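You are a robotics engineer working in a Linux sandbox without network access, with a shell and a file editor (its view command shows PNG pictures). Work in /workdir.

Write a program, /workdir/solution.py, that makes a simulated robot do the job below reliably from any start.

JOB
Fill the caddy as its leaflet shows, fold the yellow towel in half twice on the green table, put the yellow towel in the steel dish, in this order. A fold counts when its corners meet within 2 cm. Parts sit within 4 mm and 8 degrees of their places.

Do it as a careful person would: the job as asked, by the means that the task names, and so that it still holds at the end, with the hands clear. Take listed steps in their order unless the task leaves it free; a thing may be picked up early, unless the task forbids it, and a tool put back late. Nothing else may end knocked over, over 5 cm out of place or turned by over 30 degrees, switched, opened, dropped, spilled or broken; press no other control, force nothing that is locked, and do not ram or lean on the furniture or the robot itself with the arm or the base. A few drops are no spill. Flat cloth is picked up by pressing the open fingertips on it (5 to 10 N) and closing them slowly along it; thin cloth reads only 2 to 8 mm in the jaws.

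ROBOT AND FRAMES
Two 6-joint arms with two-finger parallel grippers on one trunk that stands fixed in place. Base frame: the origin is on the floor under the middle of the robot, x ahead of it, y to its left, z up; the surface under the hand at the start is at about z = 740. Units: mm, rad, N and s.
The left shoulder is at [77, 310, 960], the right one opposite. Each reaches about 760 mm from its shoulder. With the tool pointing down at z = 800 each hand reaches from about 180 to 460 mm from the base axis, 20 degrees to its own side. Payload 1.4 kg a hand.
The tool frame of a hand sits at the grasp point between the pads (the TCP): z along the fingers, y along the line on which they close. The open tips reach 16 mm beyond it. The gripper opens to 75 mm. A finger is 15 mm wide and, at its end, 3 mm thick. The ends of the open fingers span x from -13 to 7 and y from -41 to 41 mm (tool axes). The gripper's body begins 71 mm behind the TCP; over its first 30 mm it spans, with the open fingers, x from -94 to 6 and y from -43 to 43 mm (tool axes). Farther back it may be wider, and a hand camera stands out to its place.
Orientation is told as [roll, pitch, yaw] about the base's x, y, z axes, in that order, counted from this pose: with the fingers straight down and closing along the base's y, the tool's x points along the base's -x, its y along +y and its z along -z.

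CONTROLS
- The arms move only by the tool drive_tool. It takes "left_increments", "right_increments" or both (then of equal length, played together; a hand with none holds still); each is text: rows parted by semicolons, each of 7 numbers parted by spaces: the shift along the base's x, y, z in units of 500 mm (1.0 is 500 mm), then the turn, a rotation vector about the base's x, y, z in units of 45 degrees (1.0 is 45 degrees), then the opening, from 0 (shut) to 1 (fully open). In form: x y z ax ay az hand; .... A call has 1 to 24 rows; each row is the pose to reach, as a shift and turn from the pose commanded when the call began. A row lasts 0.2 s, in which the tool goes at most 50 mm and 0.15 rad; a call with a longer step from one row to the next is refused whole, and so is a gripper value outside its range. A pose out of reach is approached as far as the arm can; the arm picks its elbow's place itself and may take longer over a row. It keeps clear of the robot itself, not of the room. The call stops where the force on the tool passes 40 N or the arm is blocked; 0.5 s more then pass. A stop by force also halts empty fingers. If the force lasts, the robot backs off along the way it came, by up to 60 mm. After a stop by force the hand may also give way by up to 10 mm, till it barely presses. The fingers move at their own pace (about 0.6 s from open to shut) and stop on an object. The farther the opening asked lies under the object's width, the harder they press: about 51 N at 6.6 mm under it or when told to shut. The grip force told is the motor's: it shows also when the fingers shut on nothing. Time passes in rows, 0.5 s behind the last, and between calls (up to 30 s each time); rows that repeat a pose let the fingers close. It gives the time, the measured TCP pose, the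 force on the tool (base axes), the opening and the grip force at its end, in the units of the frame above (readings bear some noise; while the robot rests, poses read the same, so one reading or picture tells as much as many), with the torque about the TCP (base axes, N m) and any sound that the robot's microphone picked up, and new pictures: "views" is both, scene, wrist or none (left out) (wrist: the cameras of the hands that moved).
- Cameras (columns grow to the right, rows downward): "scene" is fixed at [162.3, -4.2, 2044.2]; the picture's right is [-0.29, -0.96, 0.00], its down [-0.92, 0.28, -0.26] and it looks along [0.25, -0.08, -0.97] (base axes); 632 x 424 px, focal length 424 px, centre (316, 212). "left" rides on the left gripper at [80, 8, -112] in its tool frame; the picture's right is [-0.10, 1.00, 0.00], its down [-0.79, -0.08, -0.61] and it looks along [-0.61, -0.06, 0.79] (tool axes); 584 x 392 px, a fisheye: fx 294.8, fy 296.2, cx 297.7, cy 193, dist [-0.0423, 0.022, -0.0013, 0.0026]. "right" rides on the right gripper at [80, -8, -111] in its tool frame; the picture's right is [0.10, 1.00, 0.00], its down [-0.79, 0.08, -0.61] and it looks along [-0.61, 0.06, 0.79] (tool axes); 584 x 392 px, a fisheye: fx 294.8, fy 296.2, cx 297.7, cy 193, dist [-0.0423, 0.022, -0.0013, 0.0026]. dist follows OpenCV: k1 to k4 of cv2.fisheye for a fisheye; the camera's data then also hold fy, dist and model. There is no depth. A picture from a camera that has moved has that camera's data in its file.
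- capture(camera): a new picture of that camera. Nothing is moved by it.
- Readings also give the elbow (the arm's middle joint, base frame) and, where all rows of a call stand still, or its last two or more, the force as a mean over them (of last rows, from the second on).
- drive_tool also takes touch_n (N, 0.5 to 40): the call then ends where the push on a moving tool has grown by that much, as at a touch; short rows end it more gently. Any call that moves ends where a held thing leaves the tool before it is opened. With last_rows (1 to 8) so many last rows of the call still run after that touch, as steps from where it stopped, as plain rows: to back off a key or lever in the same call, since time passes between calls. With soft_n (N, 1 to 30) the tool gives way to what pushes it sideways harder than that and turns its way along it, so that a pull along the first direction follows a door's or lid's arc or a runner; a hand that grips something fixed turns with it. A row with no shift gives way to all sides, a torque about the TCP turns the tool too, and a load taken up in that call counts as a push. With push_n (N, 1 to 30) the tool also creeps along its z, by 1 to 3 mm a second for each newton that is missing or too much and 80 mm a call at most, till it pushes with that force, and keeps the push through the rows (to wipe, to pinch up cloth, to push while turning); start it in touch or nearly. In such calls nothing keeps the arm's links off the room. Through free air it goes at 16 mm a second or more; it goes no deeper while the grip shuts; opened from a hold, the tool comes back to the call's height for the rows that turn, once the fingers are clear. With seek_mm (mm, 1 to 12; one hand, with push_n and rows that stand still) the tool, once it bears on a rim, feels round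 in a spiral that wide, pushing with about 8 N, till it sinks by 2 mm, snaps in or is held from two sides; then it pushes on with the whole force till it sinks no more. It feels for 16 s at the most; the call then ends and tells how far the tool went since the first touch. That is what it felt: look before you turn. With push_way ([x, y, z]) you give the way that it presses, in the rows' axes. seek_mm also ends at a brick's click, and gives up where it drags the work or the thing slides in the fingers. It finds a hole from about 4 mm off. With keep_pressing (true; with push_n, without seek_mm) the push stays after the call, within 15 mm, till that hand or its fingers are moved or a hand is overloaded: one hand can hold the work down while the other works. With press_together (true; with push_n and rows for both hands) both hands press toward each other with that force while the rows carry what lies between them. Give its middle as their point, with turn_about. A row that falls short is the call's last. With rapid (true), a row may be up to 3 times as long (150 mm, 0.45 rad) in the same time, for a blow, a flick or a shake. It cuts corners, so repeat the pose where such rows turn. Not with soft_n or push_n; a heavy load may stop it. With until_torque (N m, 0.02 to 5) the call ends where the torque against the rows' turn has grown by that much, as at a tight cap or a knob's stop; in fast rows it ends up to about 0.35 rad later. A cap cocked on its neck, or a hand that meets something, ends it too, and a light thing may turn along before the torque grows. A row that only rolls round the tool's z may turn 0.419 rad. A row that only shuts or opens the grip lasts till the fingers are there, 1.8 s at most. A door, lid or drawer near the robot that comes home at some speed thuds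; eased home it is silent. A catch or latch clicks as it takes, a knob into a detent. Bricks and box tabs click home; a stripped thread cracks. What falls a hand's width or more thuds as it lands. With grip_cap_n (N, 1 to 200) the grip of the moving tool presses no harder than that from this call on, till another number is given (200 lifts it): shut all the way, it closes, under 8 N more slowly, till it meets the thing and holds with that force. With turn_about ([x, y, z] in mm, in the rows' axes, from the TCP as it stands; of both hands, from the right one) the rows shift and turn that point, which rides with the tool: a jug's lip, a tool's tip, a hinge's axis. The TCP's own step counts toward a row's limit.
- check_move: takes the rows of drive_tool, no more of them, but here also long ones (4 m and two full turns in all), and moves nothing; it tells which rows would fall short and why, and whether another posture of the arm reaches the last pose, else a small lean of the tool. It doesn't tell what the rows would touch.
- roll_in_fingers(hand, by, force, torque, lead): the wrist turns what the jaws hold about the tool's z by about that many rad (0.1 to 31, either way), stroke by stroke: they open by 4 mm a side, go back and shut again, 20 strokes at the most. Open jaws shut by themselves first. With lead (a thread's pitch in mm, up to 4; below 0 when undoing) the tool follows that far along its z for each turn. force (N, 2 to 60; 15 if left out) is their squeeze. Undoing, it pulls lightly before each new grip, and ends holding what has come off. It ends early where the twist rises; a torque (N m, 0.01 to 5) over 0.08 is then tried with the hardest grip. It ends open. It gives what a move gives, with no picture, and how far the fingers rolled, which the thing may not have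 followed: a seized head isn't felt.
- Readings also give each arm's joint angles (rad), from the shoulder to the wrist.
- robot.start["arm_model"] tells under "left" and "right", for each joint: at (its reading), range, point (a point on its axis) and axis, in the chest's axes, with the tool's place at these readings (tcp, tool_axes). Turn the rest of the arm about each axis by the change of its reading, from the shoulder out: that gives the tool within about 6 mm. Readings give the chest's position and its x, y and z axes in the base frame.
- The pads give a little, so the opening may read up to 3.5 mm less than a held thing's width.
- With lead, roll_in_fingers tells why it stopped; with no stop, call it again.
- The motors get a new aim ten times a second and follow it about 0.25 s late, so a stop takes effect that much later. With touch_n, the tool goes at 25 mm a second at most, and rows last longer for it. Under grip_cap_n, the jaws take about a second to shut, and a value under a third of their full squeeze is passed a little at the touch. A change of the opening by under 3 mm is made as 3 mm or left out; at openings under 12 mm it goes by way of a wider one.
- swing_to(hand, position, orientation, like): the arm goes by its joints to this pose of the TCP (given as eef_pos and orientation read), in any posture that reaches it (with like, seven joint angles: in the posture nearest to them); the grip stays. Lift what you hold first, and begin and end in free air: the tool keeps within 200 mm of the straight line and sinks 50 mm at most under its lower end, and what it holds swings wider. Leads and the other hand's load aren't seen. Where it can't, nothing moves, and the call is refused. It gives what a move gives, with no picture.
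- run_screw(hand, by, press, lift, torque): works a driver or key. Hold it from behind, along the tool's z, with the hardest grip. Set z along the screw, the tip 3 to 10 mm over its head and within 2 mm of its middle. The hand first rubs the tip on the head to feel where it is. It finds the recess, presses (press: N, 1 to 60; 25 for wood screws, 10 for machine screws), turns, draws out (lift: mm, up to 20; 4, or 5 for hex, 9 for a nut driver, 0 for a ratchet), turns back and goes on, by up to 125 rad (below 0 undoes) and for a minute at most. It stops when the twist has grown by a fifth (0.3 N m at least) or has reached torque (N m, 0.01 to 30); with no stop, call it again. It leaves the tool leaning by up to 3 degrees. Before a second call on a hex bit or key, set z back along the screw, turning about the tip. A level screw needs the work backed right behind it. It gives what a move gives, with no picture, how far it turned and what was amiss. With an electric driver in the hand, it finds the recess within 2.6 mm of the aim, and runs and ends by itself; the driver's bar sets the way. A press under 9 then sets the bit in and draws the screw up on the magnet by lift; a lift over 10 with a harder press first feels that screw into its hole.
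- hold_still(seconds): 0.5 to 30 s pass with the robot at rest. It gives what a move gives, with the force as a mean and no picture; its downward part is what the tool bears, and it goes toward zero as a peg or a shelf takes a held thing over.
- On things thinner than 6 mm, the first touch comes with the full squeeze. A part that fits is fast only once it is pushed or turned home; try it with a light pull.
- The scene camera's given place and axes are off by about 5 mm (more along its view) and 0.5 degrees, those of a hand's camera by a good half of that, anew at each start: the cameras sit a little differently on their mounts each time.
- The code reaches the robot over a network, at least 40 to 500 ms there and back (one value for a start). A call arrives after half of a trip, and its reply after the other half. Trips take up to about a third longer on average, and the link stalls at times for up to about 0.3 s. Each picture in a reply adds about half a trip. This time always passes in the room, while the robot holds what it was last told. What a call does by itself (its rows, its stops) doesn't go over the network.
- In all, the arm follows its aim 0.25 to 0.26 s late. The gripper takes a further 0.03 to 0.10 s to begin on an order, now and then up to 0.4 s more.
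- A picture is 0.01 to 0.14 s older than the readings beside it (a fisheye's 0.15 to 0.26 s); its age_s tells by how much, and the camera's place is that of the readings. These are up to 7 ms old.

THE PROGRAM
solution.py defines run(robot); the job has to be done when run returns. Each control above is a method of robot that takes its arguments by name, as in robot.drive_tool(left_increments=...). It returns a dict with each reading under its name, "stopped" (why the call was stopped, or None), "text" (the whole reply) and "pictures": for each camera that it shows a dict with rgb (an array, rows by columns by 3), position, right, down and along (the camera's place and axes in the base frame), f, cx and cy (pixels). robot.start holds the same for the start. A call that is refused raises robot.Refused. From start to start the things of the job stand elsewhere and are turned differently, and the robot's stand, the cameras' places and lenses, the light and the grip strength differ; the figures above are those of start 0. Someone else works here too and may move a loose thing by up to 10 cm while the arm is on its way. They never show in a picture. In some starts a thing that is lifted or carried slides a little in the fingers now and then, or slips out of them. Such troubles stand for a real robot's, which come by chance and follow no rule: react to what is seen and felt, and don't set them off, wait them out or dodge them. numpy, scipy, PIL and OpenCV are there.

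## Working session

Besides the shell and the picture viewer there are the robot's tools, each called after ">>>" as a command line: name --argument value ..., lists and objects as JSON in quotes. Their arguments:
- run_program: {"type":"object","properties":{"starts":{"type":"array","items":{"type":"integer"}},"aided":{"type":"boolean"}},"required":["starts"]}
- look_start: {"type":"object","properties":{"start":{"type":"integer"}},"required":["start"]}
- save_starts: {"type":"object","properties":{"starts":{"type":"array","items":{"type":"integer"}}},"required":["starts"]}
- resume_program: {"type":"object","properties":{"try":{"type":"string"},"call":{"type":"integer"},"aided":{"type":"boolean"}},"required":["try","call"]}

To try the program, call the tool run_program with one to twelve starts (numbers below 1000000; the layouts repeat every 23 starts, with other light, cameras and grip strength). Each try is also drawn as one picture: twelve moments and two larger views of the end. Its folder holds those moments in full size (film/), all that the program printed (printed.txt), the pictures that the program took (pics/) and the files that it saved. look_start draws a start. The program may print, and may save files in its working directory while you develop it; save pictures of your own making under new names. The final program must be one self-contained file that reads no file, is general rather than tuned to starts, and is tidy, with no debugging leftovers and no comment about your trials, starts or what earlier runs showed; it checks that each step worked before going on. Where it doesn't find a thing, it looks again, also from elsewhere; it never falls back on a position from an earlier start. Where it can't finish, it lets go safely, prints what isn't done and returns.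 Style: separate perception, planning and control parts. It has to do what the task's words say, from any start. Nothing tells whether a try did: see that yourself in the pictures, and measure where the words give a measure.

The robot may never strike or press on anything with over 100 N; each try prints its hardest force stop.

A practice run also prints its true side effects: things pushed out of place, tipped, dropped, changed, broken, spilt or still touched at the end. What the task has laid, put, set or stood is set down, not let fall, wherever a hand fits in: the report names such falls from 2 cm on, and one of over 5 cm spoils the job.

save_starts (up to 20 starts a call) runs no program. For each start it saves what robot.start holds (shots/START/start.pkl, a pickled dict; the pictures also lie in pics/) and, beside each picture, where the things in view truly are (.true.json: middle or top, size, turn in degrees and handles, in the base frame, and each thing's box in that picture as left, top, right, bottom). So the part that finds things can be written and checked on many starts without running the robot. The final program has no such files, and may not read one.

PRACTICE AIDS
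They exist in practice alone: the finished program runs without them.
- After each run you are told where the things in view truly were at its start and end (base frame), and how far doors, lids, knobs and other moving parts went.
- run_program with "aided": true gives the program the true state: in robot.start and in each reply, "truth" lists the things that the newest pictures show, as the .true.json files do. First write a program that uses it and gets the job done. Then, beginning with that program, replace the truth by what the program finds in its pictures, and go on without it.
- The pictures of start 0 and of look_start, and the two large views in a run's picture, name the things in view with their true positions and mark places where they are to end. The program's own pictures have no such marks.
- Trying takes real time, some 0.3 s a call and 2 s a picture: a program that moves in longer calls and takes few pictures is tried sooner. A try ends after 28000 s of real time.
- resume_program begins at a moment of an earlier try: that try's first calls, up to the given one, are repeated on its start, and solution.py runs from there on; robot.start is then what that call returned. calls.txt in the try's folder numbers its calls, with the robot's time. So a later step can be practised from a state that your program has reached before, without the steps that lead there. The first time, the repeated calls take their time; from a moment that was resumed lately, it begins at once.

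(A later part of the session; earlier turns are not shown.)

View /workdir/w/a.png

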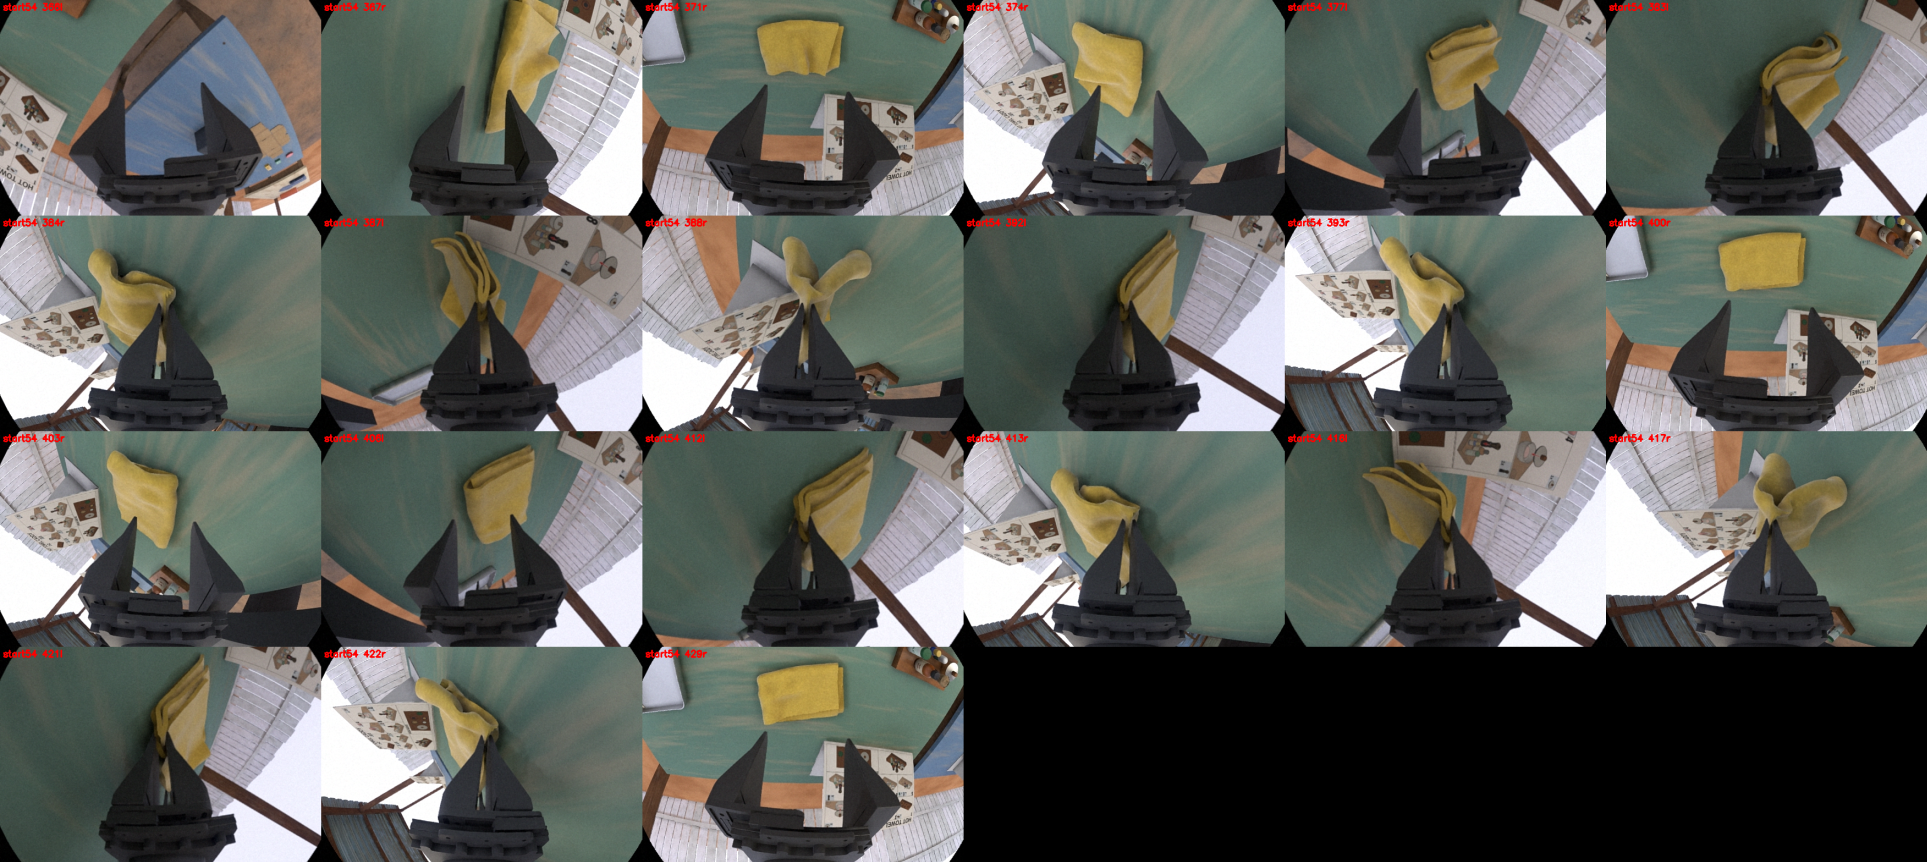

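```bash
cd /workdir; ls; wc -l src/*.py
```

```text
pics
runs
shots
solution.py
src
src_019
src_022
src_031
src_040
start0
w
   218 src/a_geom.py
   502 src/b_calib.py
   359 src/c_things.py
   143 src/d_scene.py
   259 src/d_towel.py
    36 src/dev.py
   433 src/e_cloth.py
   172 src/e_space.py
   179 src/e_transfer.py
   154 src/f_rig.py
   112 src/g_moves.py
   341 src/h_caddy.py
   397 src/i_towel.py
    46 src/m0.py
   101 src/x0.py
    51 src/x1.py
    63 src/x2.py
     7 src/x3.py
    46 src/x4.py
    63 src/x5.py
    33 src/x6.py
  3715 total
```

```bash
cd /workdir; cat solution.py; cat src/x4.py src/x5.py src/x6.py
```

```text
import sys; sys.path.insert(0,'/workdir/src')
from x6 import *
def run(robot):
    op,F,_=resume(robot,'/workdir/runs/022_start54/state_f1b.pkl'); T=Dev(op); wedge(op)
    def f(F=F):
        F=middle(T,F,xp=0.,beta=.2,end=(400,-80,740)); T.yaw=bearing(F.frame.R[:,0]); note('==',T.st())
        for cants in ((.5,.5,.5,.6,.9),(.9,)*5): F=relay2(T,F,cants,end=(400,-80,.2))
    guard(T,f)
"""dev-only: fold 2 by the middle"""
from x2 import *
def lay_poses(T,end,beta,cant,stations,base=0.):
    return [tip_pose(end+s*heading(beta)+(h+base)*UP,hand_axes(beta-math.pi/2,0,cant*k)) for s,h,k in stations]
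def ease_out(T,pose,beta,cant,side='right'):
    rig=T.rig; T.holds.pop(side); y=pose.R[:,1]*np.sign(pose.R[:,1]@(heading(beta)+UP)); back=-heading(beta)
    if cant>.2:
        ws=[12,18,24,30,36,40,40,40]; bs=[0,0,0,3,10,22,38,55]
        rig.play(side,[pose.shifted(max(w-22,0)/2*y+b*back) for w,b in zip(ws,bs)],ws)
    else: rig.grip({side:40},4)
    T.log('out'); h=rig.hand(side); rig.move(side,h.shifted(-50*h.R[:,2]+30*UP),step=25)
def middle(T,F,cant=.9,xp=-10.,opening=64.,force=13.,off=0.,beta=.9,end=(370,-170,740)):
    op,rig,C=T.operator,T.rig,T.planner; op.park('left'); T.yaw=bearing(F.frame.R[:,0]); T.log('start',False)
    pose=C.hand_at('right',at_height(F.frame.to_world((xp,off,0)),TABLE_Z+7),T.yaw,0.,45.)
    T.hover('right',pose,opening); pose=op.look('right').slack@pose
    for k in range(3):
        if T.gather('right',pose,Hold(opening,0.),force,6.): break
        opening,force=min(opening+6,75),force+4; rig.grip({'right':opening},3)
    else: raise Trouble('no hold')
    T.log('pinched'); end=np.array(end,float)
    way=lay_poses(T,end,beta,cant,[(180,150,1),(165,110,1),(110,70,1),(55,35,1),(0,14,1)])
    note('reach',[T.space.reaches('right',p,.1) for p in way])
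    h=rig.hand('right'); high=T.space.lifted('right',h,way[0].p[2]+5); rig.move('right',high,step=20,rest=2); T.log('lifted')
    rig.move('right',*T.space.sweep('right',high,way[0]),step=25,turn=.1,rest=3); T.yaw=beta; T.log('over')
    rig.move('right',*way[1:3],step=14); T.log('half'); rig.move('right',*way[3:],step=14); rig.settle({'right':way[-1]},1.5,1); T.log('laid')
    ease_out(T,way[-1],beta,cant)
    F=T.measure(end+55*heading(beta),beta); print('f2',rig.robot.n,T.st()); save(op,'f2',F); return F
def scoop(T,F,cant,w,first,last,still,force=5.,y=0.):
    op,rig=T.operator,T.rig; beta=bearing(F.frame.R[:,0]); T.yaw=beta
    axes=hand_axes(beta-math.pi/2,0,cant); up=math.cos(cant)*heading(beta)+math.sin(cant)*UP
    pose=tip_pose(at_height(F.frame.to_world((-F.size[0]/2+first,y,0)),TABLE_Z)+(w/2+2.5)*up,axes)
    T.hover('right',pose,w); pose=op.look('right').slack@pose
    T.press({'right':pose},force); T.log('down')
    if last>first: rig.nudge({'right':np.r_[(last-first)*heading(beta),0,0,0]},step=6); T.log('in')
    a=rig.arms['right']; sh=np.linspace(0,1,9)[1:]
    move=-w/2*up*np.array([-still,-still,1.])
    if not rig.drive({'right':[a.aim.shifted(k*move) for k in sh]},{'right':list(w*(1-sh))}): rig.grip({'right':0},2)
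    T.holds['right']=Hold(w,0); note('scoop',cant,w,first,last,still,'width',a.width); T.log('shut')
def relay(T,beta,end,cant=.9):
    rig=T.rig; end=np.array(end,float)
    way=lay_poses(T,end,beta,cant,[(180,150,1),(165,110,1),(110,70,1),(55,35,1),(0,14,1)])
    h=rig.hand('right'); mid=h.toward(way[0],.3); mid=Pose(at_height(mid.p,h.p[2]+75),mid.R)
    rig.move('right',mid,way[0],step=20,rest=3); T.yaw=beta; T.log('over'); note('width',rig.arms['right'].width)
    rig.move('right',*way[1:],step=14); rig.settle({'right':way[-1]},1.5,1); T.log('laid',False)
    ease_out(T,way[-1],beta,cant)
    F=T.measure(end+55*heading(beta),beta); T.yaw=bearing(F.frame.R[:,0]); note('==',T.st()); print('relay',rig.robot.n,T.st()); return F
"""dev-only: fold 2 by the middle, two hands"""
from x4 import *
INSET=26.
def spine_hand(line,side,half,posture,cant=0.):
    sense,tilt=posture
    return tip_pose(line.to_world((0.,OUTWARD[side]*half,0.)),rot(-cant*line.R[:,1])@hand_axes(bearing(-OUTWARD[side]*sense*line.R[:,1]),sense*tilt))
def able(C,side,P,opening,rise=0.):
    return C.space.reaches(side,P,.12) and C.space.reaches(side,P.shifted(rise*UP),.08) and C.free(side,P,opening)
def pair(C,line,half,postures,opening,cant=0.,rise=0.):
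    H={s:spine_hand(line,s,half,postures[s],cant) for s in SIDES}
    return H if all(able(C,s,H[s],opening,rise) for s in SIDES) and C.apart(H,opening) else None
def spine(C,F):
    half=F.size[0]/2-INSET; line=Pose(at_height(F.frame.p,TABLE_Z+7),F.frame.R@rot_z(math.pi/2)); pivot=line.to_world((0,120.,0))
    def swung(turn): return Pose(pivot+rot_z(-turn)@(line.p-pivot)-15*turn*(rot_z(-turn)@line.R[:,1]),rot_z(-turn)@line.R)
    for tl,tr,turn in sorted(itertools.product((.3,.4,.5,.6),(0.,.1,.2,.3,.4),np.arange(.3,1.31,.1)),key=lambda c:max(c[:2])+.3*c[1]+.5*c[2]):
        post={'left':(1,tl),'right':(-1,tr)}
        t0=next((t for t in np.arange(tr,tr-.41,-.1) if able(C,'right',spine_hand(line,'right',half,(-1,t)),64.,30.)),None)
        if t0 is not None and all(pair(C,swung(turn+d),half,post,64.,0.,40.) for d in (0,-.1,.1)):
            note('spine',tl,tr,t0,turn); k=np.linspace(0,1,6)
            return line,[spine_hand(swung(s*turn),'right',half,(-1,t0+s*(tr-t0))) for s in k],swung(turn),half,post,t0
    raise Trouble('no spine')
def end_middle(T,side,frame):
    view=T.operator.look(side); M=TowelMap(frame.p,220.,1.5,CLOTH_Z+4); M.add(view,T.scene.hidden('towel'))
    edge=M.outline[M.grid.lookup(ndimage.minimum_filter(M.quality,5),M.outline)>.05]; f=frame
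    for _ in range(2):
        x,y,_=f.to_local(edge).T; sides=[(s*y>90)&(x>20)&(x<70) for s in (1,-1)]; ends=[(s*y>45)&(s*y<110)&(abs(x)<45) for s in (1,-1)]
        if min(m.sum() for m in sides+ends)<5: note('end unseen',[m.sum() for m in sides+ends]); return view.slack@frame
        ys=[np.median(y[m]) for m in sides]; (a,b)=[np.median(np.c_[x,y][m],axis=0) for m in ends]; turn=math.atan2(b[0]-a[0],a[1]-b[1])
        f=f@Pose(((a[0]+b[0])/2,np.mean(ys),0),rot_z(turn))
    note('end',side,frame.to_local(f.p),frame.twist_to(f)[5],'wide',ys[0]-ys[1]); return view.slack@f
def take_end(T,side,line,half,post,opening,force):
    pose=spine_hand(line,side,half,post); T.hover(side,pose,opening); s=OUTWARD[side]
    end=Pose(line.to_world((0,s*(half+INSET),0)),rot_z(bearing(-s*line.R[:,1]))); seen=end_middle(T,side,end)
    pose=pose.shifted(at_height(seen.to_world((INSET,0,0))-end.to_world((INSET,0,0)),0.))
    for k in range(3):
        if T.gather(side,pose,Hold(opening,0.),force,6.): return
        opening,force=min(opening+6,75),force+4; T.rig.grip({side:opening},3)
    raise Trouble('no hold')
ST=[(180,150),(165,110),(110,70),(55,35),(0,14)]
def middle2(T,F,cant=.9,opening=60.,force=12.):
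    op,rig,C=T.operator,T.rig,T.planner; op.park('left'); T.yaw=bearing(F.frame.R[:,0]); T.log('start',False)
    line,way,L,half,post,t0=spine(C,F); take_end(T,'right',line,half,(-1,t0),opening,force); T.log('one',False)
    rig.move('right',*[p.shifted(12*UP) for p in way[1:]],step=12); T.yaw=bearing(-L.R[:,1]); T.log('tugged')
    take_end(T,'left',L,half,post['left'],opening,force); T.log('both')
    tips={s:at_height(rig.hand(s).to_world(19*UP),TABLE_Z) for s in SIDES}; now,span=line_between(tips,300.); half=span/2+1.5; note('half',half)
    for x,y,beta in sorted(itertools.product((380,400,420,440),(-40,-70,-10,-100,-130,-160),np.arange(0,.91,.15)),key=lambda c:abs(c[0]-390)+abs(c[1]+110)+60*abs(c[2]-.3)):
        end=Pose((x,y,TABLE_Z),rot_z(beta)); stops=[pair(C,end.shifted(s*end.R[:,0]+h*UP),half,post,20.,cant) for s,h in ST[::-1]][::-1]
        if None not in stops: break
    else: raise Trouble('no lay')
    first=end.shifted(ST[0][0]*end.R[:,0]+ST[0][1]*UP); ups=[(now.shifted(65*UP),0.),(now.shifted(130*UP).toward(first,.3),.3*cant),(now.shifted(150*UP).toward(first,.65),.65*cant)]
    ups=[pair(C,l,half,post,10.,c) for l,c in ups]; note('lay',x,y,beta,[u is not None for u in ups])
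    T.carry([u for u in ups if u]+stops[:1],20.,3); T.yaw=beta; T.log('over')
    T.carry(stops[1:3],14.); T.log('half'); T.carry(stops[3:],14.); rig.settle(stops[-1],1.5,1); T.log('laid')
    T.holds={}; up=math.cos(cant)*heading(beta)+math.sin(cant)*UP; ws=[12,18,24,30,36,40,40,40]; bs=[0,0,0,3,10,22,38,55]
    rig.drive({s:[rig.arms[s].aim.shifted(max(w-22,0)/2*up-b*heading(beta)+.25*b*UP) for w,b in zip(ws,bs)] for s in SIDES},{s:ws for s in SIDES}); T.log('out')
    rig.follow({s:[T.space.lifted(s,rig.hand(s),rig.hand(s).p[2]+70)] for s in SIDES},step=25)
    F=T.measure(end.to_world((55,0,0)),beta); T.yaw=bearing(F.frame.R[:,0]); print('f2',rig.robot.n,T.st()); note('==',T.st()); save(op,'f2',F); return F
def place(T,x,y,yaw):
    stops=[HANG,*DRAPE,*FIRST_FOLD.over,(0.,2.,False),(55.,2.,False)]
    T.planner.fold_site=lambda pinches:T.planner.site(pinches,TOWEL_LENGTH/2+7,(x,y,yaw),stops)
def wedge(op):
    pose=op.scene.things['leaflet'].pose; slope=unit((LEAFLET_HEIGHT,0.,LEAFLET_HALF[0]))
    op.scene.things['leaflet']=Block(pose,[slope,slope*(-1,1,1),(0,1,0),(0,-1,0),UP],[LEAFLET_HALF[0]*slope[0]]*2+[LEAFLET_HALF[1]]*2+[LEAFLET_HEIGHT])
"""dev-only: two-hand re-lay by the crease"""
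from x5 import *
def edge_at(T,side,frame,reach=30.):
    """the outline near this frame (x inward), in the arm's terms"""
    view=T.operator.look(side); M=TowelMap(frame.p,130.,1.,CLOTH_Z+9); M.add(view,T.scene.hidden('towel'))
    edge=M.outline[M.grid.lookup(ndimage.minimum_filter(M.quality,5),M.outline)>.05]; x,y,_=frame.to_local(edge).T; m=(abs(y)<15)&(abs(x)<reach)
    d=np.median(x[m]) if m.sum()>4 else 0.; note('edge',side,d,m.sum(),(view.slack@frame).p-frame.p); return view.slack@frame.shifted(d*frame.R[:,0])
def lay2(T,half,post,end,cants,ST=ST):
    C,rig=T.planner,T.rig; beta=bearing(end.R[:,0])
    stops=[pair(C,end.shifted(s*end.R[:,0]+h*UP),half,post,20.,c) for (s,h),c in zip(ST,cants)]; note([s is not None for s in stops])
    now={s:rig.hand(s) for s in SIDES}; mid={s:now[s].toward(stops[0][s],.45) for s in SIDES}; mid={s:Pose(at_height(p.p,now[s].p[2]+85),p.R) for s,p in mid.items()}
    T.carry([mid,stops[0]],20.,3); T.yaw=beta; T.log('over')
    T.carry(stops[1:],14.); rig.settle(stops[-1],1.5,1); T.log('laid'); cant=cants[-1]
    T.holds={}; up=math.cos(cant)*heading(beta)+math.sin(cant)*UP; ws=[12,18,24,30,36,40,40,40]; bs=[0,0,0,3,10,22,38,55]
    rig.drive({s:[rig.arms[s].aim.shifted(max(w-22,0)/2*up-b*heading(beta)+.25*b*UP) for w,b in zip(ws,bs)] for s in SIDES},{s:ws for s in SIDES})
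    rig.follow({s:[T.space.lifted(s,rig.hand(s),rig.hand(s).p[2]+70)] for s in SIDES},step=25)
    F=T.measure(end.to_world((55,0,0)),beta); T.yaw=bearing(F.frame.R[:,0]); print('relay',rig.robot.n,T.st()); note('==',T.st()); return F
def relay2(T,F,cants,w=52.,c=.6,end=(400,-80,.15)):
    op,rig,C=T.operator,T.rig,T.planner; half=F.size[1]/2-24; line=Pose(at_height(F.frame.to_world((-F.size[0]/2,0,0)),TABLE_Z),F.frame.R); T.yaw=bearing(line.R[:,0])
    first=np.array([w/2*math.cos(c),0,3+(w/2+2.5)*math.sin(c)]); last=np.array([w*math.cos(c)-4,0,8.])
    for t in (.4,.45,.5):
        post={s:(1,t) for s in SIDES}; H=pair(C,line.shifted(line.R@first),half-4,post,w,c)
        if H: break
    else: raise Trouble('no crease hands')
    poses={}
    for s in SIDES[::-1]:
        pose=spine_hand(line.shifted(line.R@first),s,half,post[s],c); T.hover(s,pose,w); at=line.shifted(OUTWARD[s]*half*line.R[:,1])
        poses[s]=pose.shifted(edge_at(T,s,at).p-at.p)
    rig.follow({s:[p.shifted(8*UP-8*line.R[:,0]),p] for s,p in poses.items()},step=20); rig.settle(poses,1.,2)
    sh=np.linspace(0,1,9)[1:]
    if not rig.drive({s:[rig.arms[s].aim.shifted(k*line.R@(last-first)) for k in sh] for s in SIDES},{s:list(w*(1-sh)) for s in SIDES}): note('cut',rig.reply['stopped']); rig.grip({s:0 for s in SIDES},2)
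    T.holds={s:Hold(w,0) for s in SIDES}; note('widths',t,[rig.arms[s].width for s in SIDES]); T.log('shut')
    return lay2(T,half+2,post,Pose((*end[:2],TABLE_Z),rot_z(end[2])),cants)
```

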